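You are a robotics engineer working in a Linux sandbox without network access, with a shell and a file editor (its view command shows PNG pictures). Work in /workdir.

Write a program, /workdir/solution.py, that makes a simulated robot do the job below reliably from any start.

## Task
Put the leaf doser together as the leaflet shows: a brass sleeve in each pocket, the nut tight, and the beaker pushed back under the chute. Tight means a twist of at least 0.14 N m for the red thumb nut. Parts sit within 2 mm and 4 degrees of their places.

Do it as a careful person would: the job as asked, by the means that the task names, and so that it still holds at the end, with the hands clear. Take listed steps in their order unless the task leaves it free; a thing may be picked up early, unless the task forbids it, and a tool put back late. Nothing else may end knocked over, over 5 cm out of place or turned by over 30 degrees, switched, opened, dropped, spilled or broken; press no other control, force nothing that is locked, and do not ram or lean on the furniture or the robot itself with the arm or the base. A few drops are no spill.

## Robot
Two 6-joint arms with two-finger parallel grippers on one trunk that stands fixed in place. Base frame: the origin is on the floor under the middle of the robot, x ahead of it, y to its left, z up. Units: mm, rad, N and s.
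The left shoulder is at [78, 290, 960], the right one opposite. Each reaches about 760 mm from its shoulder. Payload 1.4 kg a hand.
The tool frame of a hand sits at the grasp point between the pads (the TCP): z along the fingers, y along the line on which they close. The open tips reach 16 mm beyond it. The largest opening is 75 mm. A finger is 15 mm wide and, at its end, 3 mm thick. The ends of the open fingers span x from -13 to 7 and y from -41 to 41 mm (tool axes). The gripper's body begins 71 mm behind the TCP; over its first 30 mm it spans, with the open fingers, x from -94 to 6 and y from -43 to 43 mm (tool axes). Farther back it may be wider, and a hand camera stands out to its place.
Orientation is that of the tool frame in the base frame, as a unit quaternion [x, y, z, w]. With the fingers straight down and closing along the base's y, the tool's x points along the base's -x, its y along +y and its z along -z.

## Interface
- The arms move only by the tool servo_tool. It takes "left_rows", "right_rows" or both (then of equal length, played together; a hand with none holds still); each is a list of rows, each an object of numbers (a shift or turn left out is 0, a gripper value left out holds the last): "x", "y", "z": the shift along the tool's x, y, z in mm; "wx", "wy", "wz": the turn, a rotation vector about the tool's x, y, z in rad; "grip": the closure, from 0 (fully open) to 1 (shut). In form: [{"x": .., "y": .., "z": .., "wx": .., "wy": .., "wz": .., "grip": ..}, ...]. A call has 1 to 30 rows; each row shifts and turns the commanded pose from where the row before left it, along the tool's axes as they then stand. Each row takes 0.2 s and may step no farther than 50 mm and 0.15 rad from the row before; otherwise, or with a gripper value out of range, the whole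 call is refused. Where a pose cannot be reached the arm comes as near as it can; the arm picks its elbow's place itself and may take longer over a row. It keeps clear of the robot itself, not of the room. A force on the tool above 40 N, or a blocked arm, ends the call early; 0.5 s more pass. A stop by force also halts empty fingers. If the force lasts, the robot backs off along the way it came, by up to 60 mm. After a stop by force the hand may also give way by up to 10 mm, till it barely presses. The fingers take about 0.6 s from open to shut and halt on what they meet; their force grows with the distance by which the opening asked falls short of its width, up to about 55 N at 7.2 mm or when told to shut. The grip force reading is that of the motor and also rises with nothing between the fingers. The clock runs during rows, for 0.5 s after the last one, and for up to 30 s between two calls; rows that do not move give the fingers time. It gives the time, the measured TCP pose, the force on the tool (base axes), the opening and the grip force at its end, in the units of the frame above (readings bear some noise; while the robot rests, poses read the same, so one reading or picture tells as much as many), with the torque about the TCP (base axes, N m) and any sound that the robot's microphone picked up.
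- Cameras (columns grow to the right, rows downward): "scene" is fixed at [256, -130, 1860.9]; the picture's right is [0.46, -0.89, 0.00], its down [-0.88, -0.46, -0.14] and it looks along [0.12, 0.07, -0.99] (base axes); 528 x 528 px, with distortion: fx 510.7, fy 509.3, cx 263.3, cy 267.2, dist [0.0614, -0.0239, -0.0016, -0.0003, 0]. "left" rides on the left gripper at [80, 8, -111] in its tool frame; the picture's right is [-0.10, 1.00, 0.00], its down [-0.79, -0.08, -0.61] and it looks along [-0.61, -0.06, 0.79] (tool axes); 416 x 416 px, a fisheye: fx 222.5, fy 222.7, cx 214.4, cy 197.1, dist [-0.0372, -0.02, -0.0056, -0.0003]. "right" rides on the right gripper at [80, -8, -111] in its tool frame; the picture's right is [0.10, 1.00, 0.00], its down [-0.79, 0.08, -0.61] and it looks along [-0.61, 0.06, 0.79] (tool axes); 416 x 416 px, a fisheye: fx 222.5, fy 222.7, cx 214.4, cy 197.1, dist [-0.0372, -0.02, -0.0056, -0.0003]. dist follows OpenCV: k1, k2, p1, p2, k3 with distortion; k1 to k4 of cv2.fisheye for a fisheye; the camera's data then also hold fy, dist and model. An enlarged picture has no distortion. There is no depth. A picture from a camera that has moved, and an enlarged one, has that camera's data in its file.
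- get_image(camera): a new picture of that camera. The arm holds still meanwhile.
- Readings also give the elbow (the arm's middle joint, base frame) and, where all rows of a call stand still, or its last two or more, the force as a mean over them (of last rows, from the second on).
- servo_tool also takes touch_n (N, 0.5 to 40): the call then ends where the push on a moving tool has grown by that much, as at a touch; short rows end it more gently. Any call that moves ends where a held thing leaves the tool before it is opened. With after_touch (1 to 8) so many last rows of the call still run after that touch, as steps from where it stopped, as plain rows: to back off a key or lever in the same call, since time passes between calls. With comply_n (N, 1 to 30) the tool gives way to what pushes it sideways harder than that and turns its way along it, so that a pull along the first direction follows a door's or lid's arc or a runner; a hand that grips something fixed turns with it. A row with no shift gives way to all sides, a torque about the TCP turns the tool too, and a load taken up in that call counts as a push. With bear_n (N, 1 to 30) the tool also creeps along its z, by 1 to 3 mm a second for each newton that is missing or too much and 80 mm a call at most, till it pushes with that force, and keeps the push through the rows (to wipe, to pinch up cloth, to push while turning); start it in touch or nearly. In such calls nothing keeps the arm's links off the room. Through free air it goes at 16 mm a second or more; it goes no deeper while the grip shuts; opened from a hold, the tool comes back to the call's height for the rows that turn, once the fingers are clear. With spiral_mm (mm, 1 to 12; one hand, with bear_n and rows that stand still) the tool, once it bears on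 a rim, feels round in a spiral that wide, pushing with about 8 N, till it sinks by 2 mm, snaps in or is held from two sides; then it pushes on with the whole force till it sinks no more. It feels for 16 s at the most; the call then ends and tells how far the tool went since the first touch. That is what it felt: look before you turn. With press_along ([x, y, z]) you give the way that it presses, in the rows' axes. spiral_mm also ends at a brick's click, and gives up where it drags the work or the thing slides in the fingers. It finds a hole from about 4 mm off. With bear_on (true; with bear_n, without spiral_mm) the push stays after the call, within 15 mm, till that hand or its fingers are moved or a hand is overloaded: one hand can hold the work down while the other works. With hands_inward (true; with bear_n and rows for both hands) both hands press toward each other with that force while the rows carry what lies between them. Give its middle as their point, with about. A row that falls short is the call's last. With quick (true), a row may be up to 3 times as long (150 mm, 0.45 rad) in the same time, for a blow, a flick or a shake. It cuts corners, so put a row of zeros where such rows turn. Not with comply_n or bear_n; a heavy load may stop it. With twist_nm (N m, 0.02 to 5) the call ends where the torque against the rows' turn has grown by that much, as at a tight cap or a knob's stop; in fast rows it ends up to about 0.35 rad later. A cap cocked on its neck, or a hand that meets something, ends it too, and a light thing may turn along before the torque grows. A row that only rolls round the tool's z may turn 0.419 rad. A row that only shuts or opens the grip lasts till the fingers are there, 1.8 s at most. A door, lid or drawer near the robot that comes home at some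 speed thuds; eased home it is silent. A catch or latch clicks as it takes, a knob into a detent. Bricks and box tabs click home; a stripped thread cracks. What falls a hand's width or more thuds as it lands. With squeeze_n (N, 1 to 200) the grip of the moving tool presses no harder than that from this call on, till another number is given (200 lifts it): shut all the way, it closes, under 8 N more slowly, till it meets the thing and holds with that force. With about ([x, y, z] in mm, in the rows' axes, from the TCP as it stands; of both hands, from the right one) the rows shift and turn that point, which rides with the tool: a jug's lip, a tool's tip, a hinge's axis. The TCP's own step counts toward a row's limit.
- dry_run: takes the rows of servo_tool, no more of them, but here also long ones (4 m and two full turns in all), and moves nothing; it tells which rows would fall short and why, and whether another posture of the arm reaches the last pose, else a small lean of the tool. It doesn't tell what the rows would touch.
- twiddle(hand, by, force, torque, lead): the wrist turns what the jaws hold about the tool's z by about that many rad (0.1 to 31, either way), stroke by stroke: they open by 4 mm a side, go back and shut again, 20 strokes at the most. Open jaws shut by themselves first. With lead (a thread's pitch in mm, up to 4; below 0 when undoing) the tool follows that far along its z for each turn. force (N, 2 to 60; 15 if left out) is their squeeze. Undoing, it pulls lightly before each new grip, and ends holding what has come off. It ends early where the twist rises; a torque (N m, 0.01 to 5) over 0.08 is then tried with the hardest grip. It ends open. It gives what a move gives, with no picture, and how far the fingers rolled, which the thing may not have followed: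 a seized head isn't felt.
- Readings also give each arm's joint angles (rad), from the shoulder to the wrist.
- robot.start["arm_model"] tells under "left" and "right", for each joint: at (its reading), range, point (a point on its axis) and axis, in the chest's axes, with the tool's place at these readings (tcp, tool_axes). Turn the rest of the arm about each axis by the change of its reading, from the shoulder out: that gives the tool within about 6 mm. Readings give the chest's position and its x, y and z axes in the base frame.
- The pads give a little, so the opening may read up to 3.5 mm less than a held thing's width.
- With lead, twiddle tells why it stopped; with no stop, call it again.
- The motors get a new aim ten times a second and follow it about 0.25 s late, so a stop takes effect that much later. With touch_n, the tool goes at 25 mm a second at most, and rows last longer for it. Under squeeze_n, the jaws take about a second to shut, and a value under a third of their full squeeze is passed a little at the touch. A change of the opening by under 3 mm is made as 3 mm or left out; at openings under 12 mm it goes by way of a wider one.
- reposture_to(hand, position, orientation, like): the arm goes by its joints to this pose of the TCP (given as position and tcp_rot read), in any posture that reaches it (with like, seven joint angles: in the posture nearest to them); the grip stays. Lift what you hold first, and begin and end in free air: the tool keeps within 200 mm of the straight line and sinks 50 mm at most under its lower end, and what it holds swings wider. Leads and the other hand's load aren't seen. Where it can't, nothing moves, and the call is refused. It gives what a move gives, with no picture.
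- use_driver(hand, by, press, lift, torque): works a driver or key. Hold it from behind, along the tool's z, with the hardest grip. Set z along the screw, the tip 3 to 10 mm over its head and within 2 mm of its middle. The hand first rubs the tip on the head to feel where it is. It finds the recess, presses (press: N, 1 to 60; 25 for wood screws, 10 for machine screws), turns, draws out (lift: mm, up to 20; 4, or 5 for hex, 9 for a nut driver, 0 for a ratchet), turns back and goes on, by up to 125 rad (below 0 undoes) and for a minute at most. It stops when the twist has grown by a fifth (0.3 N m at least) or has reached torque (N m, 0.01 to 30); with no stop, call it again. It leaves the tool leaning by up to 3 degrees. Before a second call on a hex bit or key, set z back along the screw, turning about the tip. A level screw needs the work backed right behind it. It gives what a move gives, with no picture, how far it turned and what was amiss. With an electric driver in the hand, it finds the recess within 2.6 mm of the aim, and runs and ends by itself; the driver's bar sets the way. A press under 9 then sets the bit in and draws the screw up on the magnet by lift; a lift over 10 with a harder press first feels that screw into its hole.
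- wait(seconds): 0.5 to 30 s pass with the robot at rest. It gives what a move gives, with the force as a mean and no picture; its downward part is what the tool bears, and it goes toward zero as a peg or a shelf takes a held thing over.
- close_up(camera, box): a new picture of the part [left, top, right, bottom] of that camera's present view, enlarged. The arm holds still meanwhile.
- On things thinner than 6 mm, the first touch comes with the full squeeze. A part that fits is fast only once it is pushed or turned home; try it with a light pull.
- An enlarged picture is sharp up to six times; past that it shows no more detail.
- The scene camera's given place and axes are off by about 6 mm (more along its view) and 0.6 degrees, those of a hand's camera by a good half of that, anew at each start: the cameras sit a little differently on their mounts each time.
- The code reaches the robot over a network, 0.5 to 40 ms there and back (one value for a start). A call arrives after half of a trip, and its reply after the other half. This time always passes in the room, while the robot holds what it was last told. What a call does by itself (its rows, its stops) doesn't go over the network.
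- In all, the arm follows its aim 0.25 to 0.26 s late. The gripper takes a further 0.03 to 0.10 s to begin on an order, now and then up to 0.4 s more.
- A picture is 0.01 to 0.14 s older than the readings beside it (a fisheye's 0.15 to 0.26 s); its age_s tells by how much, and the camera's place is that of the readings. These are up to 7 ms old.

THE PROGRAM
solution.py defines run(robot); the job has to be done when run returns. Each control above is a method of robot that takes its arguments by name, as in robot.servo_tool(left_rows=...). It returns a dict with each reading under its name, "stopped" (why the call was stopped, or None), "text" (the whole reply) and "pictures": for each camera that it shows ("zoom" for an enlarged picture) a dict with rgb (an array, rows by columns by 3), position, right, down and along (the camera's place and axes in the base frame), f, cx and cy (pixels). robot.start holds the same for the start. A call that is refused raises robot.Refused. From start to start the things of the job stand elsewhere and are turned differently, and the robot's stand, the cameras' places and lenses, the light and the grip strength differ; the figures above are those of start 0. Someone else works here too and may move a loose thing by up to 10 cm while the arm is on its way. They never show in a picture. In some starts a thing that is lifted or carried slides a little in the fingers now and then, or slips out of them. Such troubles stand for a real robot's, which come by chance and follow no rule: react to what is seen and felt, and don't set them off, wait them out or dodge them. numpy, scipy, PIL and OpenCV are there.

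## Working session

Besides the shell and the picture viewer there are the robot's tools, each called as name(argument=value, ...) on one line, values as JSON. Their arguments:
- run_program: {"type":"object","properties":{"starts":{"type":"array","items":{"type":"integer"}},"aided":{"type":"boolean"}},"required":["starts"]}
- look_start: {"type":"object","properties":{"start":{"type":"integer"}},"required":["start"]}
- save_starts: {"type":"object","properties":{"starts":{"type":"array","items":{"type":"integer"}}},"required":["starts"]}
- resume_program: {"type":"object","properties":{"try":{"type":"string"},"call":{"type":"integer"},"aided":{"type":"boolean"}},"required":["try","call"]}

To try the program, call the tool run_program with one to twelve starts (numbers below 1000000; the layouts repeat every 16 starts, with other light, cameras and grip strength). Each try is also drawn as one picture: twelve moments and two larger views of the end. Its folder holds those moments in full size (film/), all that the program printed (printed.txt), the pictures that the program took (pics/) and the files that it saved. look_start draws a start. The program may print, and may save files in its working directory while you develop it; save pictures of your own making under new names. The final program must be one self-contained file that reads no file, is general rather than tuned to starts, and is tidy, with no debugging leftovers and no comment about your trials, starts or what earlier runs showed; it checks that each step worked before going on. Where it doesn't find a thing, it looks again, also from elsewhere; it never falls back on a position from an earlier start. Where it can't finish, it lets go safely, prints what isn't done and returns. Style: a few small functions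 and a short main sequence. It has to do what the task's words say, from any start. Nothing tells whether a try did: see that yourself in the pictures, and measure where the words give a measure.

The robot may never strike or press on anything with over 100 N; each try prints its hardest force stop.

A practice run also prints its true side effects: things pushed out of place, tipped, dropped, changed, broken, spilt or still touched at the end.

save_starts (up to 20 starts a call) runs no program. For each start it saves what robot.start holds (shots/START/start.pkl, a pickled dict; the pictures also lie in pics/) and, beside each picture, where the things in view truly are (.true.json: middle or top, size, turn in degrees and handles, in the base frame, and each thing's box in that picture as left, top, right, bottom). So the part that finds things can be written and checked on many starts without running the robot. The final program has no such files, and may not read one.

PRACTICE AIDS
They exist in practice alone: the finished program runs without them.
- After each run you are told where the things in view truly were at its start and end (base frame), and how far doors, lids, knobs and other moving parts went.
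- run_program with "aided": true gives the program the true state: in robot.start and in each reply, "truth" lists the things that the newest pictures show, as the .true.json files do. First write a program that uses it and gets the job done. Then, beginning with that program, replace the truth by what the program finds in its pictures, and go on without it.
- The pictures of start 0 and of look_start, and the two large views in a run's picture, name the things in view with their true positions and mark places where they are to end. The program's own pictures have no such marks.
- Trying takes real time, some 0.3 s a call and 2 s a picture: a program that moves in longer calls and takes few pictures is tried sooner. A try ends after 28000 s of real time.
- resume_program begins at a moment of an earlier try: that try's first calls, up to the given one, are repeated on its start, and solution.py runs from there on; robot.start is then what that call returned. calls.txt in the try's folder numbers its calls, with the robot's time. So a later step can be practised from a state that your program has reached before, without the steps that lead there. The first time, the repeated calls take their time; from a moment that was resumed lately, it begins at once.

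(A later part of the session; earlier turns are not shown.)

run_program(starts=[128,130,132,134,136,138,140,141,142,143])

```text
start 128: the program ran to its end; ended at 1350 s after 504 calls; force stops 0; side effects: none; picture: runs/036_start128/film.png
truly, at the start (base frame, mm): copper chute middle [358.0, 109.0, 759.0], turned 41.0 degrees; dosing wheel middle [484.0, 178.0, 761.0], turned -101.0 degrees; brass dosing sleeve middle [378.0, 206.0, 755.0], turned -168.0 degrees; brass dosing sleeve middle [419.0, 281.0, 755.0], turned 20.0 degrees; brass dosing sleeve middle [553.0, 381.0, 745.0], turned -97.0 degrees; brass dosing sleeve middle [455.0, 366.0, 745.0], turned -5.0 degrees; brass dosing sleeve middle [603.0, 239.0, 749.0], turned 157.0 degrees; wheel cover middle [497.0, -182.0, 754.0], turned -98.0 degrees; steel hopper middle [530.0, -333.0, 797.0], turned -66.0 degrees; hopper lid middle [400.0, -335.0, 754.0], turned -176.0 degrees; catch beaker middle [371.0, -210.0, 761.0], turned -90.0 degrees; red thumb nut middle [375.0, -135.0, 756.0], turned -90.0 degrees; doser stand middle [455.0, -10.0, 824.0], turned -90.0 degrees; doser board middle [465.0, -10.0, 745.0], turned -90.0 degrees
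truly, at the end (base frame, mm): copper chute middle [428.0, -10.0, 832.0], turned 90.0 degrees; dosing wheel middle [467.0, -9.0, 873.0], turned -90.0 degrees; brass dosing sleeve middle [435.0, 14.0, 867.0], turned -158.0 degrees; brass dosing sleeve middle [480.0, 29.0, 867.0], turned 12.0 degrees; brass dosing sleeve middle [480.0, -47.0, 867.0], turned 163.0 degrees; brass dosing sleeve middle [436.0, -33.0, 867.0], turned -120.0 degrees; brass dosing sleeve middle [507.0, -10.0, 867.0], turned 158.0 degrees; wheel cover middle [480.0, -8.0, 896.0], turned -91.0 degrees; steel hopper middle [507.0, -8.0, 952.0], turned -26.0 degrees; hopper lid middle [508.0, -8.0, 1017.0], turned -86.0 degrees; catch beaker middle [428.0, -10.0, 775.0], turned 179.0 degrees; red thumb nut middle [467.0, -10.0, 911.0], turned -129.0 degrees
the sleeve is not where it was
the beaker is not in its place
the doser is put together

start 130: the program ran to its end; ended at 1526 s after 555 calls; force stops 0; side effects: none; picture: runs/036_start130/film.png
truly, at the start (base frame, mm): copper chute middle [390.0, 225.0, 759.0], turned -90.0 degrees; dosing wheel middle [499.0, 262.0, 761.0], turned -73.0 degrees; brass dosing sleeve middle [377.0, 310.0, 755.0], turned 40.0 degrees; brass dosing sleeve middle [396.0, 396.0, 755.0], turned 35.0 degrees; brass dosing sleeve middle [603.0, 397.0, 745.0], turned 81.0 degrees; brass dosing sleeve middle [510.0, 474.0, 745.0], turned -165.0 degrees; brass dosing sleeve middle [434.0, 484.0, 744.0], turned 178.0 degrees; wheel cover middle [540.0, -109.0, 754.0], turned -114.0 degrees; steel hopper middle [533.0, -324.0, 762.0], turned 9.0 degrees; hopper lid middle [336.0, -261.0, 752.0], turned -132.0 degrees; catch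 beaker middle [334.0, -92.0, 758.0], turned 52.0 degrees; red thumb nut middle [408.0, -120.0, 756.0], turned -53.0 degrees; doser stand middle [455.0, 90.0, 824.0], turned -90.0 degrees; doser board middle [465.0, 90.0, 745.0], turned -90.0 degrees
truly, at the end (base frame, mm): copper chute middle [427.0, 90.0, 832.0], turned -57.0 degrees; dosing wheel middle [468.0, 90.0, 873.0], turned -90.0 degrees; brass dosing sleeve middle [435.0, 113.0, 867.0], turned -61.0 degrees; brass dosing sleeve middle [480.0, 128.0, 867.0], turned -76.0 degrees; brass dosing sleeve middle [436.0, 67.0, 867.0], turned 112.0 degrees; brass dosing sleeve middle [481.0, 52.0, 867.0], turned 123.0 degrees; wheel cover middle [480.0, 90.0, 896.0], turned -91.0 degrees; steel hopper middle [508.0, 89.0, 952.0], turned 100.0 degrees; hopper lid middle [508.0, 89.0, 1017.0], turned -115.0 degrees; catch beaker middle [428.0, 89.0, 775.0], turned 139.0 degrees; red thumb nut middle [467.0, 90.0, 911.0], turned -33.0 degrees
the sleeve is not where it was
the sleeve is not where it was
the doser is put together

start 132: the program ran to its end; ended at 1279 s after 477 calls; force stops 0; side effects: none; picture: runs/036_start132/film.png
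truly, at the start (base frame, mm): copper chute middle [410.0, 254.0, 759.0], turned -33.0 degrees; dosing wheel middle [550.0, 240.0, 761.0], turned -90.0 degrees; brass dosing sleeve middle [356.0, 310.0, 744.0], turned -81.0 degrees; brass dosing sleeve middle [555.0, 426.0, 745.0], turned -146.0 degrees; brass dosing sleeve middle [628.0, 333.0, 755.0], turned -137.0 degrees; brass dosing sleeve middle [668.0, 410.0, 744.0], turned 118.0 degrees; brass dosing sleeve middle [426.0, 385.0, 755.0], turned 114.0 degrees; wheel cover middle [547.0, -132.0, 754.0], turned -98.0 degrees; steel hopper middle [574.0, -291.0, 797.0], turned -149.0 degrees; hopper lid middle [399.0, -328.0, 753.0], turned -28.0 degrees; catch beaker middle [404.0, -190.0, 761.0], turned -118.0 degrees; red thumb nut middle [416.0, -102.0, 756.0], turned 97.0 degrees; doser stand middle [505.0, 40.0, 824.0], turned -90.0 degrees; doser board middle [515.0, 40.0, 745.0], turned -90.0 degrees
truly, at the end (base frame, mm): copper chute middle [477.0, 40.0, 832.0], turned -23.0 degrees; dosing wheel middle [517.0, 40.0, 873.0], turned -90.0 degrees; brass dosing sleeve middle [557.0, 41.0, 867.0], turned -165.0 degrees; brass dosing sleeve middle [530.0, 78.0, 867.0], turned -174.0 degrees; brass dosing sleeve middle [530.0, 3.0, 867.0], turned -133.0 degrees; brass dosing sleeve middle [485.0, 63.0, 867.0], turned 49.0 degrees; wheel cover middle [530.0, 41.0, 896.0], turned -91.0 degrees; steel hopper middle [557.0, 41.0, 952.0], turned -117.0 degrees; hopper lid middle [558.0, 42.0, 1017.0], turned 73.0 degrees; catch beaker middle [478.0, 40.0, 775.0], turned -167.0 degrees; red thumb nut middle [517.0, 40.0, 911.0], turned 127.0 degrees
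the doser is put together

start 134: the program ran to its end; ended at 1275 s after 487 calls; force stops 0; side effects: none; picture: runs/036_start134/film.png
truly, at the start (base frame, mm): copper chute middle [440.0, 175.0, 759.0], turned -90.0 degrees; dosing wheel middle [625.0, 200.0, 761.0], turned -170.0 degrees; brass dosing sleeve middle [515.0, 204.0, 755.0], turned -55.0 degrees; brass dosing sleeve middle [481.0, 295.0, 755.0], turned 135.0 degrees; brass dosing sleeve middle [548.0, 434.0, 745.0], turned -71.0 degrees; brass dosing sleeve middle [436.0, 460.0, 745.0], turned 6.0 degrees; brass dosing sleeve middle [603.0, 346.0, 755.0], turned 3.0 degrees; wheel cover middle [547.0, -132.0, 754.0], turned -98.0 degrees; steel hopper middle [572.0, -286.0, 797.0], turned 70.0 degrees; hopper lid middle [431.0, -315.0, 754.0], turned 62.0 degrees; catch beaker middle [383.0, -156.0, 758.0], turned 143.0 degrees; red thumb nut middle [355.0, -77.0, 745.0], turned 87.0 degrees; doser stand middle [505.0, 40.0, 824.0], turned -90.0 degrees; doser board middle [515.0, 40.0, 745.0], turned -90.0 degrees
truly, at the end (base frame, mm): copper chute middle [477.0, 40.0, 832.0], turned -66.0 degrees; dosing wheel middle [517.0, 40.0, 873.0], turned 126.0 degrees; brass dosing sleeve middle [558.0, 40.0, 867.0], turned -119.0 degrees; brass dosing sleeve middle [485.0, 63.0, 867.0], turned -79.0 degrees; brass dosing sleeve middle [530.0, 2.0, 867.0], turned -54.0 degrees; wheel cover middle [529.0, 40.0, 896.0], turned -91.0 degrees; steel hopper middle [557.0, 40.0, 952.0], turned 101.0 degrees; hopper lid middle [556.0, 39.0, 1017.0], turned 133.0 degrees; catch beaker middle [478.0, 40.0, 775.0], turned 73.0 degrees; red thumb nut middle [517.0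, 40.0, 911.0], turned 155.0 degrees
stopped in row 8 (left hand): the held thing left the tool; the commanded pose is now the measured one
the doser is put together

start 136: the program ran to its end; ended at 1267 s after 472 calls; force stops 0; side effects: none; picture: runs/036_start136/film.png
truly, at the start (base frame, mm): copper chute middle [352.0, 77.0, 759.0], turned -1.0 degrees; dosing wheel middle [529.0, 111.0, 761.0], turned 78.0 degrees; brass dosing sleeve middle [311.0, 136.0, 744.0], turned -92.0 degrees; brass dosing sleeve middle [464.0, 241.0, 755.0], turned -150.0 degrees; brass dosing sleeve middle [393.0, 359.0, 745.0], turned 158.0 degrees; brass dosing sleeve middle [428.0, 329.0, 745.0], turned -2.0 degrees; brass dosing sleeve middle [506.0, 336.0, 745.0], turned -46.0 degrees; wheel cover middle [540.0, -251.0, 754.0], turned 156.0 degrees; steel hopper middle [518.0, -415.0, 797.0], turned 166.0 degrees; hopper lid middle [341.0, -407.0, 754.0], turned 64.0 degrees; catch beaker middle [371.0, -260.0, 761.0], turned -90.0 degrees; red thumb nut middle [380.0, -194.0, 756.0], turned -128.0 degrees; doser stand middle [455.0, -60.0, 824.0], turned -90.0 degrees; doser board middle [465.0, -60.0, 745.0], turned -90.0 degrees
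truly, at the end (base frame, mm): copper chute middle [427.0, -60.0, 832.0], turned -53.0 degrees; dosing wheel middle [467.0, -59.0, 873.0], turned 54.0 degrees; brass dosing sleeve middle [480.0, -98.0, 867.0], turned -148.0 degrees; brass dosing sleeve middle [481.0, -22.0, 867.0], turned -179.0 degrees; brass dosing sleeve middle [435.0, -36.0, 867.0], turned 150.0 degrees; brass dosing sleeve middle [507.0, -60.0, 867.0], turned -91.0 degrees; brass dosing sleeve middle [435.0, -82.0, 867.0], turned -101.0 degrees; wheel cover middle [479.0, -59.0, 896.0], turned -92.0 degrees; steel hopper middle [507.0, -59.0, 952.0], turned -122.0 degrees; hopper lid middle [507.0, -58.0, 1017.0], turned 52.0 degrees; catch beaker middle [428.0, -60.0, 775.0], turned -152.0 degrees; red thumb nut middle [467.0, -60.0, 911.0], turned -178.0 degrees
the wheel is not where it was
the doser is put together

start 138: the program ran to its end; ended at 1733 s after 628 calls; force stops 0; side effects: none; picture: runs/036_start138/film.png
truly, at the start (base frame, mm): copper chute middle [500.0, 113.0, 759.0], turned 172.0 degrees; dosing wheel middle [691.0, 175.0, 761.0], turned -51.0 degrees; brass dosing sleeve middle [511.0, 174.0, 755.0], turned 148.0 degrees; brass dosing sleeve middle [542.0, 224.0, 755.0], turned -7.0 degrees; brass dosing sleeve middle [618.0, 346.0, 745.0], turned 142.0 degrees; brass dosing sleeve middle [525.0, 356.0, 745.0], turned 64.0 degrees; brass dosing sleeve middle [549.0, 275.0, 755.0], turned -94.0 degrees; wheel cover middle [647.0, -231.0, 754.0], turned -98.0 degrees; steel hopper middle [665.0, -350.0, 797.0], turned -90.0 degrees; hopper lid middle [511.0, -403.0, 754.0], turned 68.0 degrees; catch beaker middle [521.0,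 -260.0, 761.0], turned -90.0 degrees; red thumb nut middle [764.0, -360.0, 745.0], turned -82.0 degrees
truly, at the end (base frame, mm): copper chute middle [579.0, -59.0, 832.0], turned 154.0 degrees; dosing wheel middle [619.0, -59.0, 873.0], turned -91.0 degrees; brass dosing sleeve middle [587.0, -35.0, 867.0], turned 93.0 degrees; brass dosing sleeve middle [631.0, -96.0, 867.0], turned 132.0 degrees; brass dosing sleeve middle [587.0, -83.0, 867.0], turned 20.0 degrees; wheel cover middle [631.0, -59.0, 896.0], turned -90.0 degrees; steel hopper middle [658.0, -60.0, 952.0], turned -86.0 degrees; hopper lid middle [658.0, -61.0, 1017.0], turned 58.0 degrees; catch beaker middle [579.0, -59.0, 775.0], turned -70.0 degrees; red thumb nut middle [618.0, -59.0, 911.0], turned -135.0 degrees
no way to grip the nut
no way to grip the nut
no way to grip the nut
no way to grip the nut
no way to grip the nut
no way to grip the nut
no way to grip the nut
no way to grip the nut
the nut is not where it was
the doser is put together

start 140: the program ran to its end; ended at 1646 s after 521 calls; force stops 0; side effects: none; picture: runs/036_start140/film.png
truly, at the start (base frame, mm): copper chute middle [352.0, 333.0, 744.0], turned 82.0 degrees; dosing wheel middle [550.0, 240.0, 761.0], turned -90.0 degrees; brass dosing sleeve middle [442.0, 230.0, 755.0], turned -76.0 degrees; brass dosing sleeve middle [481.0, 445.0, 745.0], turned -171.0 degrees; brass dosing sleeve middle [614.0, 429.0, 745.0], turned -44.0 degrees; brass dosing sleeve middle [538.0, 353.0, 755.0], turned 116.0 degrees; brass dosing sleeve middle [615.0, 344.0, 755.0], turned 119.0 degrees; wheel cover middle [547.0, -132.0, 754.0], turned -98.0 degrees; steel hopper middle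 [601.0, -374.0, 762.0], turned -103.0 degrees; hopper lid middle [390.0, -289.0, 754.0], turned 36.0 degrees; catch beaker middle [405.0, -150.0, 761.0], turned -122.0 degrees; red thumb nut middle [423.0, -70.0, 756.0], turned -15.0 degrees; doser stand middle [505.0, 40.0, 824.0], turned -90.0 degrees; doser board middle [515.0, 40.0, 745.0], turned -90.0 degrees
truly, at the end (base frame, mm): copper chute middle [478.0, 40.0, 832.0], turned 66.0 degrees; dosing wheel middle [517.0, 41.0, 873.0], turned -90.0 degrees; brass dosing sleeve middle [485.0, 65.0, 867.0], turned -72.0 degrees; brass dosing sleeve middle [530.0, 78.0, 867.0], turned 111.0 degrees; brass dosing sleeve middle [484.0, 18.0, 867.0], turned 82.0 degrees; brass dosing sleeve middle [530.0, 3.0, 867.0], turned 56.0 degrees; wheel cover middle [529.0, 41.0, 896.0], turned -92.0 degrees; steel hopper middle [557.0, 40.0, 952.0], turned -35.0 degrees; hopper lid middle [558.0, 40.0, 1017.0], turned 55.0 degrees; catch beaker middle [478.0, 40.0, 775.0], turned -166.0 degrees; red thumb nut middle [517.0, 40.0, 911.0], turned 5.0 degrees
the hopper is not where it was
the hopper is not where it was
the doser is put together

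start 141: the program ran to its end; ended at 1362 s after 514 calls; force stops 0; side effects: none; picture: runs/036_start141/film.png
truly, at the start (base frame, mm): copper chute middle [440.0, 125.0, 759.0], turned -90.0 degrees; dosing wheel middle [571.0, 169.0, 761.0], turned 72.0 degrees; brass dosing sleeve middle [443.0, 176.0, 755.0], turned 17.0 degrees; brass dosing sleeve middle [436.0, 401.0, 745.0], turned -5.0 degrees; brass dosing sleeve middle [421.0, 339.0, 755.0], turned -40.0 degrees; brass dosing sleeve middle [566.0, 372.0, 745.0], turned 24.0 degrees; brass dosing sleeve middle [507.0, 386.0, 745.0], turned -9.0 degrees; wheel cover middle [547.0, -182.0, 754.0], turned -98.0 degrees; steel hopper middle [597.0, -344.0, 797.0], turned 0.0 degrees; hopper lid middle [443.0, -310.0, 754.0], turned -90.0 degrees; catch beaker middle [421.0, -210.0, 761.0], turned -90.0 degrees; red thumb nut middle [402.0, -149.0, 756.0], turned 37.0 degrees; doser stand middle [505.0, -10.0, 824.0], turned -90.0 degrees; doser board middle [515.0, -10.0, 745.0], turned -90.0 degrees
truly, at the end (base frame, mm): copper chute middle [478.0, -10.0, 832.0], turned -60.0 degrees; dosing wheel middle [517.0, -9.0, 873.0], turned 55.0 degrees; brass dosing sleeve middle [485.0, -33.0, 867.0], turned 43.0 degrees; brass dosing sleeve middle [530.0, 29.0, 867.0], turned -98.0 degrees; brass dosing sleeve middle [485.0, 14.0, 867.0], turned -135.0 degrees; brass dosing sleeve middle [557.0, -8.0, 867.0], turned -68.0 degrees; wheel cover middle [530.0, -9.0, 896.0], turned -91.0 degrees; steel hopper middle [558.0, -9.0, 952.0], turned 45.0 degrees; hopper lid middle [558.0, -8.0, 1017.0], turned -79.0 degrees; catch beaker middle [477.0, -11.0, 775.0], turned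 -115.0 degrees; red thumb nut middle [517.0, -10.0, 911.0], turned 84.0 degrees
the sleeve is not where it was
the doser is put together

start 142: the program ran to its end; ended at 1267 s after 466 calls; force stops 0; side effects: none; picture: runs/036_start142/film.png
truly, at the start (base frame, mm): copper chute middle [299.0, 140.0, 744.0], turned 91.0 degrees; dosing wheel middle [558.0, 172.0, 761.0], turned 59.0 degrees; brass dosing sleeve middle [426.0, 126.0, 755.0], turned -81.0 degrees; brass dosing sleeve middle [568.0, 317.0, 745.0], turned 31.0 degrees; brass dosing sleeve middle [492.0, 336.0, 745.0], turned 4.0 degrees; brass dosing sleeve middle [393.0, 295.0, 755.0], turned 44.0 degrees; brass dosing sleeve middle [370.0, 213.0, 755.0], turned 73.0 degrees; wheel cover middle [497.0, -232.0, 754.0], turned -98.0 degrees; steel hopper middle [474.0, -360.0, 797.0], turned 5.0 degrees; hopper lid middle [364.0, -394.0, 754.0], turned -114.0 degrees; catch beaker middle [371.0, -260.0, 761.0], turned -90.0 degrees; red thumb nut middle [375.0, -185.0, 756.0], turned -90.0 degrees; doser stand middle [455.0, -60.0, 824.0], turned -90.0 degrees; doser board middle [465.0, -60.0, 745.0], turned -90.0 degrees
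truly, at the end (base frame, mm): copper chute middle [427.0, -59.0, 832.0], turned -106.0 degrees; dosing wheel middle [468.0, -59.0, 873.0], turned 54.0 degrees; brass dosing sleeve middle [436.0, -83.0, 867.0], turned -86.0 degrees; brass dosing sleeve middle [507.0, -59.0, 867.0], turned -65.0 degrees; brass dosing sleeve middle [480.0, -22.0, 867.0], turned 45.0 degrees; brass dosing sleeve middle [436.0, -36.0, 867.0], turned 97.0 degrees; wheel cover middle [479.0, -59.0, 896.0], turned -90.0 degrees; steel hopper middle [506.0, -58.0, 952.0], turned 66.0 degrees; hopper lid middle [507.0, -58.0, 1017.0], turned -14.0 degrees; catch beaker middle [428.0, -60.0, 775.0], turned -155.0 degrees; red thumb nut middle [467.0, -60.0, 911.0], turned -136.0 degrees
stopped in row 10 (right hand): the held thing left the tool; the commanded pose is now the measured one
the doser is put together

start 143: the program ran to its end; ended at 1248 s after 470 calls; force stops 0; side effects: none; picture: runs/036_start143/film.png
truly, at the start (base frame, mm): copper chute middle [440.0, 75.0, 759.0], turned -90.0 degrees; dosing wheel middle [550.0, 140.0, 761.0], turned -90.0 degrees; brass dosing sleeve middle [430.0, 140.0, 755.0], turned -90.0 degrees; brass dosing sleeve middle [430.0, 202.0, 755.0], turned -90.0 degrees; brass dosing sleeve middle [454.0, 361.0, 745.0], turned -19.0 degrees; brass dosing sleeve middle [572.0, 272.0, 755.0], turned 88.0 degrees; brass dosing sleeve middle [657.0, 207.0, 745.0], turned -122.0 degrees; wheel cover middle [547.0, -232.0, 754.0], turned -98.0 degrees; steel hopper middle [629.0, -360.0, 797.0], turned 178.0 degrees; hopper lid middle [430.0, -387.0, 754.0], turned -45.0 degrees; catch beaker middle [416.0,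 -245.0, 761.0], turned -139.0 degrees; red thumb nut middle [425.0, -185.0, 756.0], turned -90.0 degrees; doser stand middle [505.0, -60.0, 824.0], turned -90.0 degrees; doser board middle [515.0, -60.0, 745.0], turned -90.0 degrees
truly, at the end (base frame, mm): copper chute middle [478.0, -59.0, 832.0], turned -110.0 degrees; dosing wheel middle [518.0, -59.0, 873.0], turned -90.0 degrees; brass dosing sleeve middle [486.0, -83.0, 867.0], turned -102.0 degrees; brass dosing sleeve middle [531.0, -22.0, 867.0], turned -66.0 degrees; brass dosing sleeve middle [486.0, -36.0, 867.0], turned -94.0 degrees; brass dosing sleeve middle [559.0, -58.0, 867.0], turned -172.0 degrees; wheel cover middle [530.0, -59.0, 896.0], turned -90.0 degrees; steel hopper middle [558.0, -58.0, 952.0], turned -148.0 degrees; hopper lid middle [558.0, -58.0, 1017.0], turned -45.0 degrees; catch beaker middle [479.0, -60.0, 775.0], turned -164.0 degrees; red thumb nut middle [518.0, -59.0, 911.0], turned -139.0 degrees
the doser is put together
```

```bash
cd /workdir; cp solution.py dev/final_036.py; sed -n 120,244p src/b_shapes.py
```

```text
                hidden |= face
                continue
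            slope = (r1 - r0) / (z1 - z0)
            r, rate = r0 + slope * (points[:, Z] - z0), slope * rays[:, Z]
            a, b = (rays[:, :2] ** 2).sum(1) - rate ** 2, (flat * rays[:, :2]).sum(1) - r * rate
            root = np.sqrt(b * b - a * ((flat ** 2).sum(1) - r * r))
            for t in ((root - b) / a, (-root - b) / a):
                z = points[:, Z] + t * rays[:, Z]
                hidden |= (t > 0.3) & (z > min(z0, z1)) & (z < max(z0, z1))
        for planes in self.blocks:
            rate = rays @ planes[:, :3].T + 1e-12
            t = -(points @ planes[:, :3].T + planes[:, 3]) / rate
            hidden |= np.where(rate > 0, t, 1e9).min(1) > np.where(rate < 0, t, 0).max(1).clip(0) + 0.3
        return hidden

    def distance(self, points):
        nearest = np.full(points.shape[:-1], 1e3)
        for origin, grid in self.solids:
            r, z = np.hypot(points[..., X] - origin[X], points[..., Y] - origin[Y]), points[..., Z] - origin[Z]
            i, j = (2 * z).round().clip(0, len(grid) - 1), (2 * r).round().clip(0, grid.shape[1] - 1)
            beyond = np.hypot(z - i / 2, r - j / 2)
            nearest = np.minimum(nearest, grid[i.astype(int), j.astype(int)] + (beyond - 0.4).clip(0) * 0.9)
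        for planes in self.blocks:
            nearest = np.minimum(nearest, (points @ planes[:, :3].T + planes[:, 3]).max(-1))
        return nearest


# Measures of the doser, from the point where its spindle's axis meets the board.
PIN, PITCH_CIRCLE, BASE_TOP, DECK_TOP, BOARD, BOARD_TOP = 73, 40, 14, 112, 10, 740
BASE_X, BASE_Y, BOARD_X, BOARD_Y = (-114.8, 89.8), (-74.8, 74.8), (-123, 117.5), (-360, 360)
TABLE_X, TABLE_Y = (-172.5, 620), (-670, 630)
POCKETS = spin(Z, angles(5)) @ shift(PITCH_CIRCLE)
FINGER = np.array([(6.6, 14.7, -29.5), (6.3, 7.7, -12), (5.6, 3.1, 15.7), (5.6, 0, 15.7), (-5, 0, 14.3),
                   (-18.3, 0.2, 0.5), (-48.9, 2.15, -34.5), (6.9, 1.7, -29.5), (7, 30, -65), (7, 3, -65), (-65, 3, -65)])


def make_stand():
    stand = Shape(2).plate(63, (100, 107, DECK_TOP))
    stand.bore([(18.6, DECK_TOP), (18.6, 107), (14.8, 107), (14.8, 100)], (-PITCH_CIRCLE, 0))
    stand.lathe([(0, DECK_TOP), (6, DECK_TOP), (6, 153.5), (4.7, 155), (3.8, 155), (3.8, 165.5), (2.9, 167), (0, 167)],
                smooth=(2, 4, 5))
    stand.lathe([(0, DECK_TOP), (9, DECK_TOP), (9, 142.4), (5, 142.4), (5, 155), (2, 160), (0, 160)], (PIN, 0), (4,))
    stand.box(BASE_X, BASE_Y, (0, BASE_TOP - 2.2)).box((30.4, 65.6), (-17, 17), (BASE_TOP, 100), posts=True)
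    for a in (-.87, 0, .87):
        stand.box((22.5, 26.5), (-10.5, 10.5), (BASE_TOP, 23.5), shift(-PITCH_CIRCLE) @ spin(Z, a))
    return stand


def make_rings():
    rings = Shape(2).lathe([(14.7, 0), (20.6, 0), (20.6, 16), (14.7, 16)], (-77.5, 135))
    return rings.lathe([(15.7, 0), (21.6, 0), (21.6, 20), (15.7, 20)], (47.5, -290))


def make_wheel():
    wheel = Shape().lathe([(6.45, 0), (59.7, 0), (59.7, 30), (12, 30), (12, 41), (11, 42), (6.45, 42)], smooth=(4,))
    for pocket in POCKETS:
        wheel.bore([(15.45, 30), (15.45, 0)], pocket[:2, 3])
    return wheel


def make_cover():
    cover = Shape().plate(62.4, (0, 12)).bore([(12.4, 12), (12.4, 0)], (0, 0)).bore([(5.6, 12), (5.6, 0)], (PIN, 0))
    return cover.lathe([(16.5, 12), (20, 12), (20, 28), (16.5, 28)], (PITCH_CIRCLE, 0))


def make_leaflet():
    return Shape(6).box((-206, 206), (0, 304), (-3, 0), spin(Z, -TURN / 4) @ spin(X, 1.05)).block(
        [(x, y, z) for x, z in ((4, 0), (190, 0), (150, 255)) for y in (-206, 206)])


def make_fingers(gap):
    fingers = Shape(1)
    for side in (1, -1):
        corners = (FINGER + (0, gap / 2, 0)) * (1, side, 1)
        fingers.line(*corners[:7]).block(corners[1:8]).block(corners[[0, 1, 6, 7, 8, 9, 10]])
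    return fingers


def make_hand(side):
    """Spheres round hand and camera, margins included: x, y, z, radius, and the shift in y for each mm of gap."""
    finger = Shape(7).line(*FINGER[[8, 0, 1, 2, 4, 5]], (-94, 3, -71)).line(*FINGER[[3, 7, 9]]).line(*FINGER[[0, 6]]).points
    spheres = [(x, way * y, z, 1 + max(0, -z / 15), way / 2) for x, y, z in [*finger, *FINGER] for way in (1, -1)]
    spheres += [(x, y, z, 13, 0) for x in (-86, -58, -30, -2) for y in (-35, 0, 35) for z in (-79, -95)]
    spheres += [(-44, 0, z, 40, 0) for z in (-115, -140, -166)] + [(x, 0, -135, 18, 0) for x in (5, 30, 55)]
    return np.array(spheres + [(89, 8 * side, -123, 29, 0)])


def make_body():
    """The room that the robot keeps free round its trunk and shoulders."""
    body = Shape(50).box((-200, 157), (-520, 520), (0, 852)).box((-200, 80), (-130, 130), (850, 1500))
    for side in SIDES.values():
        body.solid([(0, 850), (70, 850), (70, 1015), (0, 1015)], (60, 300 * side))
    return body


def union(*shapes):
    whole = Shape(shapes[0].spacing)
    for shape in shapes:
        whole.curve(shape.points, shape.tangents)
        whole.walls, whole.holes = whole.walls + shape.walls, whole.holes + shape.holes
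        whole.blocks, whole.solids = whole.blocks + shape.blocks, whole.solids + shape.solids
    return whole


SHAPES = {
    'stand': make_stand(),
    'board': Shape(6).box(BOARD_X, BOARD_Y, (-BOARD, 0)),
    'rings': make_rings(),
    'table': Shape(20).box(TABLE_X, TABLE_Y, (-BOARD - 30, -BOARD)),
    'wall': Shape(50).box((-600, 900), (-750, -655), (-100, 900), posts=True),
    'leaflet': make_leaflet(),
    'chute': Shape(1).lathe([(9.3, 0), (11.3, 0), (14.2, 8), (14.2, 34), (18, 34), (18, 39), (12.3, 39), (12.3, 8)],
                            smooth=(2, 7)),
    'wheel': make_wheel(),
    'sleeve': Shape(1).lathe([(12.3, 0), (14, 0), (14.9, 2.5), (14.9, 27.5), (14, 30), (12.3, 30)], smooth=(2, 3)),
    'cover': make_cover(),
    'nut': Shape(1).lathe([(4, 0), (15, 0), (15, 3), (9, 3), (9, 18), (14.2, 18), (15.2, 19), (15.2, 31), (14.2, 32),
                           (4, 32)], smooth=(6, 7)),
    'hopper': Shape(2).lathe([(12.5, 0), (13.7, 0), (15, 3), (15, 36), (40, 75), (40, 115), (38.6, 115), (38.6, 75.5),
                              (12.5, 36.5)], smooth=(2, 3, 4, 7, 8)),
    'lid': Shape().lathe([(0, 0), (34.4, 0), (36.7, 2.5), (36.7, 7.1), (41, 7.1), (41, 9.5), (40, 10.7), (9, 10.7),
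                          (9, 26.2), (7.7, 28), (0, 28)], smooth=(2, 5, 8)),
    'beaker': Shape(1).lathe([(0, 0), (21.5, 0), (21.5, 42), (19.9, 42), (19.9, 2), (0, 2)]),
}
SHAPES['stand and board'] = union(SHAPES['stand'], SHAPES['board'], SHAPES['rings'])
```

```bash
cd /workdir; cat dev/hook.py; cat dev/cfg.txt; ls dev | tr '\n' ' '; ls runs/036_start128
```

```text
import sys, pickle, os, time; sys.path.insert(0,'/workdir/dev')
np.set_printoptions(precision=1,suppress=True,linewidth=200)
cv2.setNumThreads(1)
class Spy:
    def __init__(s,robot): s.r=robot; s.start=robot.start; s.Refused=robot.Refused; s.n=0; s.log=[]
    def __getattr__(s,name):
        if name.startswith('__'): raise AttributeError(name)
        def f(**kw):
            r=getattr(s.r,name)(**kw); s.n+=1; DEV['n']=s.n
            s.log.append((s.n,name,kw,{k:v for k,v in r.items() if k not in('pictures','arm_model')}|{'cam':camera_pose(p) for p in r.get('pictures',{}).values()}))
            if r.get('stopped'): say('STOP',r['stopped'])
            return r
        return f
DEV=dict(n=0,k=0,out=[],t=time.process_time())
def say(*a):
    with open('log.txt','a') as f: print('%3d'%DEV['n'],*a,file=f)
def six(e): return np.r_[e[:3],np.degrees(e[3:])]
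_fit,_agree=fit,agreement
def fit(views,shape,prior,doubt,covers=()):
    r=_fit(views,shape,prior,doubt,covers); DEV['fit']=(views,shape,prior,doubt,covers,r); return r
def shot(tag):
    views,shape,prior,doubt,covers,(C,H,q)=DEV['fit']; a=_agree(views[0],shape,C,covers); DEV['k']+=1
    say('  fit',tag,'%.2f'%a,six(between(prior,C)),'sd',six(np.sqrt(np.diag(doubt))),'->',six(np.sqrt(np.diag(inv(H+inv(doubt))))))
    os.makedirs('fits',exist_ok=True); name='fits/%03d_%03d_%s'%(DEV['n'],DEV['k'],tag.replace(' ','_'))
    v=views[-1]; im=np.clip(v.rgb,0,255).astype(np.uint8).copy()
    for x,y in outline(v,shape,C,covers,200)[1]: cv2.circle(im,(int(x*16),int(y*16)),12,(0,255,0),-1,cv2.LINE_AA,4)
    cv2.putText(im,'%d %s %.2f'%(DEV['n'],tag,a),(4,18),0,.6,(255,255,0),2,cv2.LINE_AA); cv2.imwrite(name+'.jpg',im[...,::-1])
    names={id(s):k for k,s in SHAPES.items()}
    pickle.dump(dict(views=[dict(jpg=cv2.imencode('.png',np.clip(v.rgb,0,255).astype(np.uint8))[1],f=v.f,cx=v.centre[0],cy=v.centre[1]) for v in views],kind=names.get(id(shape),'fingers'),prior=prior,doubt=doubt,C=C,H=H,covers=[(names.get(id(s),'fingers'),T) for s,T in covers],**DEV.get('arm',{})),open(name+'.pkl','wb'))
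def _wrap(name,tag):
    f=getattr(Arm,name)
    def g(self,*a,**k):
        DEV['arm']=dict(side=self.side,q=self.q,gap=self.gap,mount=self.mount,aim=self.aim,held=self.held and self.held.kind)
        t=tag(self,*a)
        try: return f(self,*a,**k)
        finally: shot(self.name[0]+' '+t)
    setattr(Arm,name,g)
_wrap('measure',lambda s,v,t,*a:t.kind[:6]); _wrap('measure_grasp',lambda s,*a:'held '+s.held.kind); _wrap('find_fingers',lambda s:'fingers')
def freeze(obj,path):
    class P(pickle.Pickler):
        def persistent_id(s,o):
            if isinstance(o,Spy): return 'ROBOT'
            if isinstance(o,Shape): return next((k for k,v in SHAPES.items() if v is o),None)
            if isinstance(o,type) and o.__name__ in globals() and globals()[o.__name__] is o: return 'class '+o.__name__
            if isinstance(o,View): return 'view'
    P(open(path,'wb')).dump(obj)
def thaw(path,robot=None):
    class U(pickle.Unpickler):
        def persistent_load(s,k): return robot if k=='ROBOT' else None if k=='view' else globals()[k[6:]] if k.startswith('class ') else SHAPES[k]
    return U(open(path,'rb')).load()

_app=Arm.approach
def _approach(self,goal,back,free=True):
    _app(self,goal,back,free); say('  app',(self.tool-goal)[:3,3],'q',(self.q-self.joints_for(goal))*1000,'F',self.reply[self.name+'_contact_force'])
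Arm.approach=_approach

def describe(p): return '%s %s tilt %.0f az %.0f'%(p.kind,p.middle.round(),np.degrees(tilt(p.pose)),np.degrees(np.arctan2(p.pose[1,2],p.pose[0,2])))
_update=Bench.update
def _upd(self,sight,target=None):
    t=time.process_time(); before=[(p.kind,p.pose,p.mounted,p is target) for p in self.parts]; r=_update(self,sight,target); DEV['k']+=1
    say('update %.0fs'%(time.process_time()-t),target and describe(target),'->','; '.join(describe(p)+' %.2f'%p.score for p in r),'missing',[k for k in COUNTS if len(self.all(k))<COUNTS[k]])
    os.makedirs('fits',exist_ok=True); name='fits/%03d_%03d_update'%(DEV['n'],DEV['k']); v=sight.view; im=np.clip(v.rgb,0,255).astype(np.uint8).copy()
    pickle.dump(dict(png=cv2.imencode('.png',im)[1],f=v.f,cx=v.centre[0],cy=v.centre[1],camera=sight.camera,covers=[T for s,T in sight.covers],before=before,bench=self.pose,leaflet=self.fixtures[-1].pose),open(name+'.pkl','wb'))
    for p in self.parts:
        for x,y in outline(v,p.shape,inv(sight.camera)@p.pose,(),120)[1]: cv2.circle(im,(int(x*16),int(y*16)),12,(0,255,0) if p in r else (0,255,255),-1,cv2.LINE_AA,4)
    cv2.putText(im,'%d'%DEV['n'],(4,18),0,.6,(255,255,0),2,cv2.LINE_AA); cv2.imwrite(name+'.jpg',im[...,::-1]); return r
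Bench.update=_upd
_plan=plan
def plan(arms,bench,part,seats,m):
    t=time.process_time(); part,arm,hold,gap,stage=r=_plan(arms,bench,part,seats,m)
    say('plan',part.kind,arm.name,'pitch %.0f'%np.degrees(np.arccos(-hold[2,2])),'gap',gap,'stage',stage is not None and describe(Thing(part.kind,stage)),'%.0fs'%(time.process_time()-t)); return r
_take=take
def take(arm,bench,part,hold,gap,lw):
    _take(arm,bench,part,hold,gap,lw); say('taken',arm.gap,six(between(hold,inv(arm.grasp))))
_judge=Bench.judge
def _jd(self,sight,part,mask):
    part.score=_judge(self,sight,part,mask); return part.score
Bench.judge=_jd
def _log(name,fmt):
    f=globals()[name]
    def g(*a,**k):
        r=f(*a,**k); say(*fmt(r,*a,**k)); return r
    globals()[name]=g
_log('look_at_fit',lambda r,arm,bench,wide=False:('HIGH' if wide else 'LOOK',r))
_log('is_seated',lambda r,arm,bench,part,*a:('END',part.kind,r))
_log('nut_height',lambda r,*a:('NUT %.2f'%r,))
_log('twist',lambda r,arm,axis,sq:('twist',sq,r))
_log('set_down',lambda r,*a:('SET',))
def print(*a,**k):
    import builtins
    builtins.print(*a,**k)
    if not k and DEV['n']: say('PRINT',*a)
dict(run='',call=0,until=99)
__pycache__ ag.py aimerr.py base.py body.py body2.py build.sh cal1.pkl cal1.py cal2.py cal3.py cfg.txt dims.py dims2.py dims3.py dims4.py dims5.py dv.py ed.py feas.py final_036.py fing.py fing2.py fl.py fm.py fr1.py hook.py kin.py kin_sim.py lag.pkl lag.py lagfit.py lay.py los.py mont.py near.py prof.py reg.pkl replay0.py shapes.py slips.py sol.py src_033 src_036 sv.py sv2.py sv3.py sv4.py t1.py t2.py t3.py t4.py t5.py t6.py t7.py t8.py t9.py t_bench.py t_bias.py t_cons.py t_dims.py t_dims2.py t_dims3.py t_dims4.py t_dims5.py t_env.py t_flip.py t_held.py t_nuth.py t_park.py t_slide.py t_upd.py t_why.py tr.py tx.py vis.py x_body.py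 x_cal.py x_job.py x_job_hand.py x_nut.py x_nut2.py x_rep.py x_survey.py x_sync.py calls.txt
film
film.png
pics
printed.txt
solution.py
```

View /workdir/runs/036_start128/film.png

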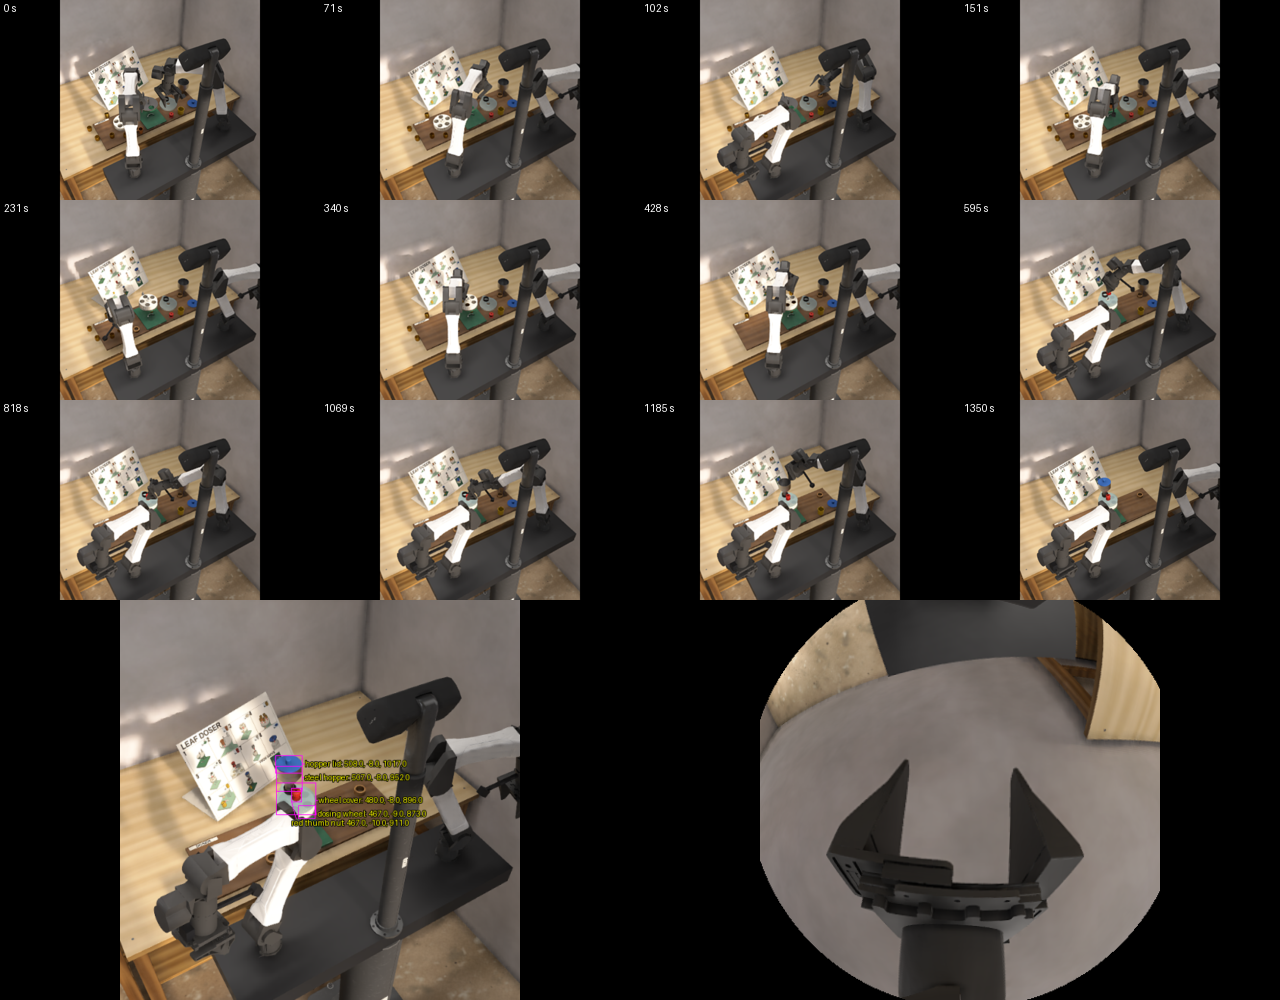

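```bash
cd /workdir; ls runs | grep -E '^03[2-5]' | tr '\n' ' '; echo; sed -n '/put the hopper/,/push the beaker/p' runs/035_start115/log.txt | cut -c1-190; ls runs/035_start115/fits | tail -40 | tr '\n' ' '; cat dev/t_cons.py | head -40
```

```text
033_start72 033_start81 033_start90 033_start900 033_start901 033_start905 033_start91 033_start919 034_start102 034_start106 034_start108 034_start109 034_start110 034_start111 034_start98 034_start99 035_start113 035_start115 035_start116 035_start117 035_start119 035_start121 035_start122 035_start123 
422 ===== put the hopper in place 11 181
424 update 13s hopper [ 582. -357.  798.] tilt 2 az -54 -> hopper [ 583. -357.  797.] tilt 1 az 73 0.58 missing []
424 plan hopper right pitch 60 gap 40 stage False 1s
426   fit r hopper 0.56 [ 0.8 -4.  -1.3 -0.4  0.7 -0.3] sd [10.5 10.5  6.5  8.6  8.6  6.9] -> [0.5 0.3 0.2 0.2 0.3 6.9]
427   app [-0.3 -0.7 -0.4] q [-2.5  0.2  0.9 -0.8  3.6 -2.2] F [-2.7, -0.3, 0.0]
428   app [-0.5 -1.3 -1. ] q [-0.7  2.9  2.3 -6.4 -5.7 -2.7] F [-2.2, 0.9, 1.9]
431   fit r held hopper 0.51 [ 1.   1.3 -1.1  1.  -0.3 -0.1] sd [9.5 3.5 2.8 1.7 4.6 1.7] -> [0.6 0.4 0.4 0.3 0.6 1.6]
431 taken 3.2 [-0.6  0.7 -0.4  0.7  0.2 -1. ]
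433   app [-1.9 -0.6 -3.7] q [ 2.2  0.2  5.4  7.3 -4.9 -5.5] F [4.0, 3.0, 0.8]
435   fit r held hopper 0.66 [ 0.1 -0.   0.   0.1 -0.1  0.1] sd [9.6 3.5 2.8 1.7 4.6 1.7] -> [0.5 0.3 0.3 0.3 0.4 1.6]
435   fit r stand 0.00 [-0.4  3.2  0.8  0.3 -0.   0.2] sd [5.7 4.4 4.3 0.6 0.7 0.8] -> [1.4 2.  2.  0.4 0.2 0.7]
435   fit r cover 0.61 [-1.7  0.   1.8 -0.   0.1 -0.1] sd [4.  3.3 4.3 0.6 0.7 0.9] -> [0.3 0.3 0.3 0.3 0.2 0.4]
435 HIGH [-0.9 -1.5 24.1]
436   app [-0.3 -0.1 -1.1] q [ -0.7   5.8 -12.   15.6   2.6   1.8] F [3.5, 2.5, 0.0]
437   fit r held hopper 0.66 [ 0.1 -0.1  0.   0.  -0.1  0. ] sd [9.6 3.5 2.8 1.7 4.6 1.7] -> [0.6 0.5 0.4 0.3 0.6 1.6]
437   fit r cover 0.59 [-0.1  0.4  0.   0.  -0.  -0.1] sd [0.8 0.8 0.9 0.3 0.3 0.6] -> [0.4 0.3 0.4 0.3 0.3 0.5]
437 LOOK [-0.8 -0.6 21.9]
438   app [-0.3  0.8  0.9] q [ 1.6 -3.3  5.3 -6.8  0.9 -5.7] F [3.4, 1.4, 0.8]
439   fit r held hopper 0.66 [ 0.4  0.1  0.1  0.1 -0.3  0. ] sd [9.6 3.5 2.8 1.7 4.6 1.7] -> [1.1 0.6 0.5 0.4 0.9 1.6]
439   fit r cover 0.57 [-0.4  0.4  0.  -0.1  0.  -0. ] sd [1.  0.8 1.1 0.3 0.3 0.5] -> [0.4 0.3 0.3 0.3 0.3 0.4]
439 LOOK [0.3 0.2 7.9]
443   fit r cover 0.48 [ 1.  -0.7  1.2 -0.1 -0.2 -0.2] sd [1.4 1.3 2.  0.3 0.3 0.4] -> [0.2 0.3 0.4 0.2 0.2 0.4]
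443   fit r hopper 0.65 [-1.5 -1.2  0.6 -1.1  2.1  0. ] sd [2.7 2.7 5.  1.7 1.7 1.8] -> [1.4 1.  0.5 0.6 0.8 1.8]
443 END hopper True
443 ===== put the lid in place 12 201
445 update 1s lid [ 446. -323.  755.] tilt 0 az 147 -> lid [ 442. -323.  754.] tilt 1 az -142 0.72 missing []
445 plan lid right pitch 60 gap 40 stage False 1s
447   fit r lid 0.55 [ 2.4  0.5 -2.3 -1.8  0.6  0. ] sd [5.8 6.3 5.9 8.6 8.6 6.9] -> [0.6 0.2 0.2 0.2 0.3 6.9]
448   app [ 0.5 -0.5  0.6] q [ 0.2  1.3 -0.2 -4.9 -5.2  0.9] F [1.1, -0.5, 1.3]
449   app [ 3.   0.3 -0.2] q [-2.8  6.4 -6.  -9.7  5.8  0.9] F [-1.6, -0.3, 1.3]
450   app [-0.6  0.6  0.4] q [ 2.2 -5.6 -4.  19.3 -1.2 -0.1] F [-1.4, -0.2, 1.5]
453   fit r held lid 0.55 [ 1.5  0.  -0.9 -0.3  1.   0. ] sd [3.2 1.  2.5 1.7 4.6 1.7] -> [0.7 0.2 0.1 0.2 0.2 1.7]
453 taken 16.6 [ 0.4 -0.1 -3.   0.  -0.7 -0.2]
455   app [-1.   0.1 -0.5] q [ 1.3 -0.3 -1.2  6.2 -2.2  2.5] F [2.7, 2.4, 1.6]
457   fit r held lid 0.64 [-0.4 -0.1  0.3 -0.1 -0.5 -0. ] sd [3.2 1.  2.5 1.7 4.6 1.7] -> [0.7 0.2 0.1 0.1 0.2 1.7]
457   fit r stand 0.00 [ 0.  0.  0. -0. -0.  0.] sd [5.9 4.4 4.4 0.6 0.8 0.6] -> [5.9 4.4 4.4 0.6 0.8 0.6]
457   fit r hopper 0.56 [ 1.5  1.4 -1.  -0.2  0.1  0.4] sd [4.1 3.  4.9 0.5 0.8 0.7] -> [0.4 0.3 0.1 0.1 0.1 0.6]
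457 HIGH [-2.4 -2.7 21.8]
458   app [-0.   0.2 -0.4] q [ 1.  -1.5  5.5 -6.  -2.1 -1. ] F [3.8, 1.3, 1.0]
459   fit r held lid 0.61 [-0.4 -0.   0.  -0.1 -0.1  0. ] sd [3.2 1.  2.5 1.7 4.6 1.7] -> [0.7 0.2 0.1 0.2 0.2 1.7]
459   fit r hopper 0.58 [ 0.1 -0.3 -0.2 -0.1  0.1  0. ] sd [0.9 0.8 1.  0.3 0.3 0.6] -> [0.4 0.3 0.1 0.2 0.1 0.6]
459 LOOK [-0.6  0.  13.8]
460   app [0.9 1.1 2.5] q [  2.2   3.  -11.2   3.3  -5.2   1.4] F [4.5, 2.2, 1.3]
461   fit r held lid 0.59 [-1.  -0.1  0.  -0.   0.1 -0. ] sd [3.2 1.  2.5 1.7 4.6 1.7] -> [1.  0.2 0.1 0.2 0.2 1.7]
461   fit r hopper 0.68 [ 0.2 -0.1  0.4 -0.1 -0.1  0. ] sd [0.9 0.8 1.  0.3 0.3 0.6] -> [0.4 0.3 0.2 0.2 0.2 0.6]
461 LOOK [0.2 0.5 0.2]
464   fit r hopper 0.58 [ 0.1 -2.6 -1.9 -0.2  0.1 -0.2] sd [1.4 1.1 1.6 0.2 0.3 0.5] -> [0.6 0.4 0.4 0.2 0.2 0.5]
464   fit r lid 0.60 [ 0.7 -0.2 -0.1  0.2  0.2 -0. ] sd [2.1 2.1 5.  1.7 1.7 1.8] -> [1.6 0.6 0.6 0.7 0.7 1.8]
464 END lid True
464 ===== push the beaker back 13 209
459_177_r_hopper.jpg 459_177_r_hopper.pkl 461_178_r_held_lid.jpg 461_178_r_held_lid.pkl 461_179_r_hopper.jpg 461_179_r_hopper.pkl 464_180_r_hopper.jpg 464_180_r_hopper.pkl 464_181_r_lid.jpg 464_181_r_lid.pkl 466_182_update.jpg 466_182_update.pkl 468_183_r_beaker.jpg 468_183_r_beaker.pkl 473_184_r_held_beaker.jpg 473_184_r_held_beaker.pkl 477_185_r_held_beaker.jpg 477_185_r_held_beaker.pkl 477_186_r_stand.jpg 477_186_r_stand.pkl 479_187_r_held_beaker.jpg 479_187_r_held_beaker.pkl 479_188_r_stand.jpg 479_188_r_stand.pkl 481_189_r_held_beaker.jpg 481_189_r_held_beaker.pkl 481_190_r_stand.jpg 481_190_r_stand.pkl 484_191_r_stand.jpg 484_191_r_stand.pkl 484_192_r_beaker.jpg 484_192_r_beaker.pkl 486_193_r_stand.jpg 486_193_r_stand.pkl 486_194_r_beaker.jpg 486_194_r_beaker.pkl 490_195_r_stand.jpg 490_195_r_stand.pkl 490_196_r_beaker.jpg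 490_196_r_beaker.pkl __name__='x'; exec(open('/workdir/dev/t_bias.py').read())
def load(kind,pat='034_*',most=5):
    D={}
    for f in sorted(glob.glob('/workdir/runs/%s/fits/*held_%s.pkl'%(pat,kind))):
        d=pickle.load(open(f,'rb')); M=d['mount']
        if np.trace(d['doubt'][3:,3:])>.012: d['C']=inv(M)@shift(*PAD)@spin(Y,.6)@shift(*-PAD)@M@d['prior']
        n=int(f.split('/')[-1][:3]); k=next((k for k in D if k[0]==f.split('/')[3] and n-D[k][-1][3]<6),(f.split('/')[3],n))
        D.setdefault(k,[]).append((d,views(d)[:1],covers(d),n))
    return [v[:most] for v in D.values() if len(v)>2][:20]
def test(name,sh,D):
    A=[];S=[];Mn=[]
    for v in D:
        z=[]
        for d,V,cov,n in v:
            C=fit(V,sh,d['C'],spread(2.5,2.5,2.5,.04,.04,.04),cov)[0]; A.append(agreement(V[0],sh,C,cov)); z.append(norm(carry(C,sh.middle)[0]))
        S+=list(z-np.median(z)); Mn.append(np.median(z))
    print(name,len(D),'agree %.3f low %.3f'%(np.mean(A),np.percentile(A,15)),'sd %.2f'%np.std(S),'max %.1f'%np.abs(S).max(),'depth %.2f'%np.mean(Mn),flush=True)
if sys.argv[1:]==['all']:
    for kind in COUNTS: test(kind,SHAPES[kind],load(kind))
```

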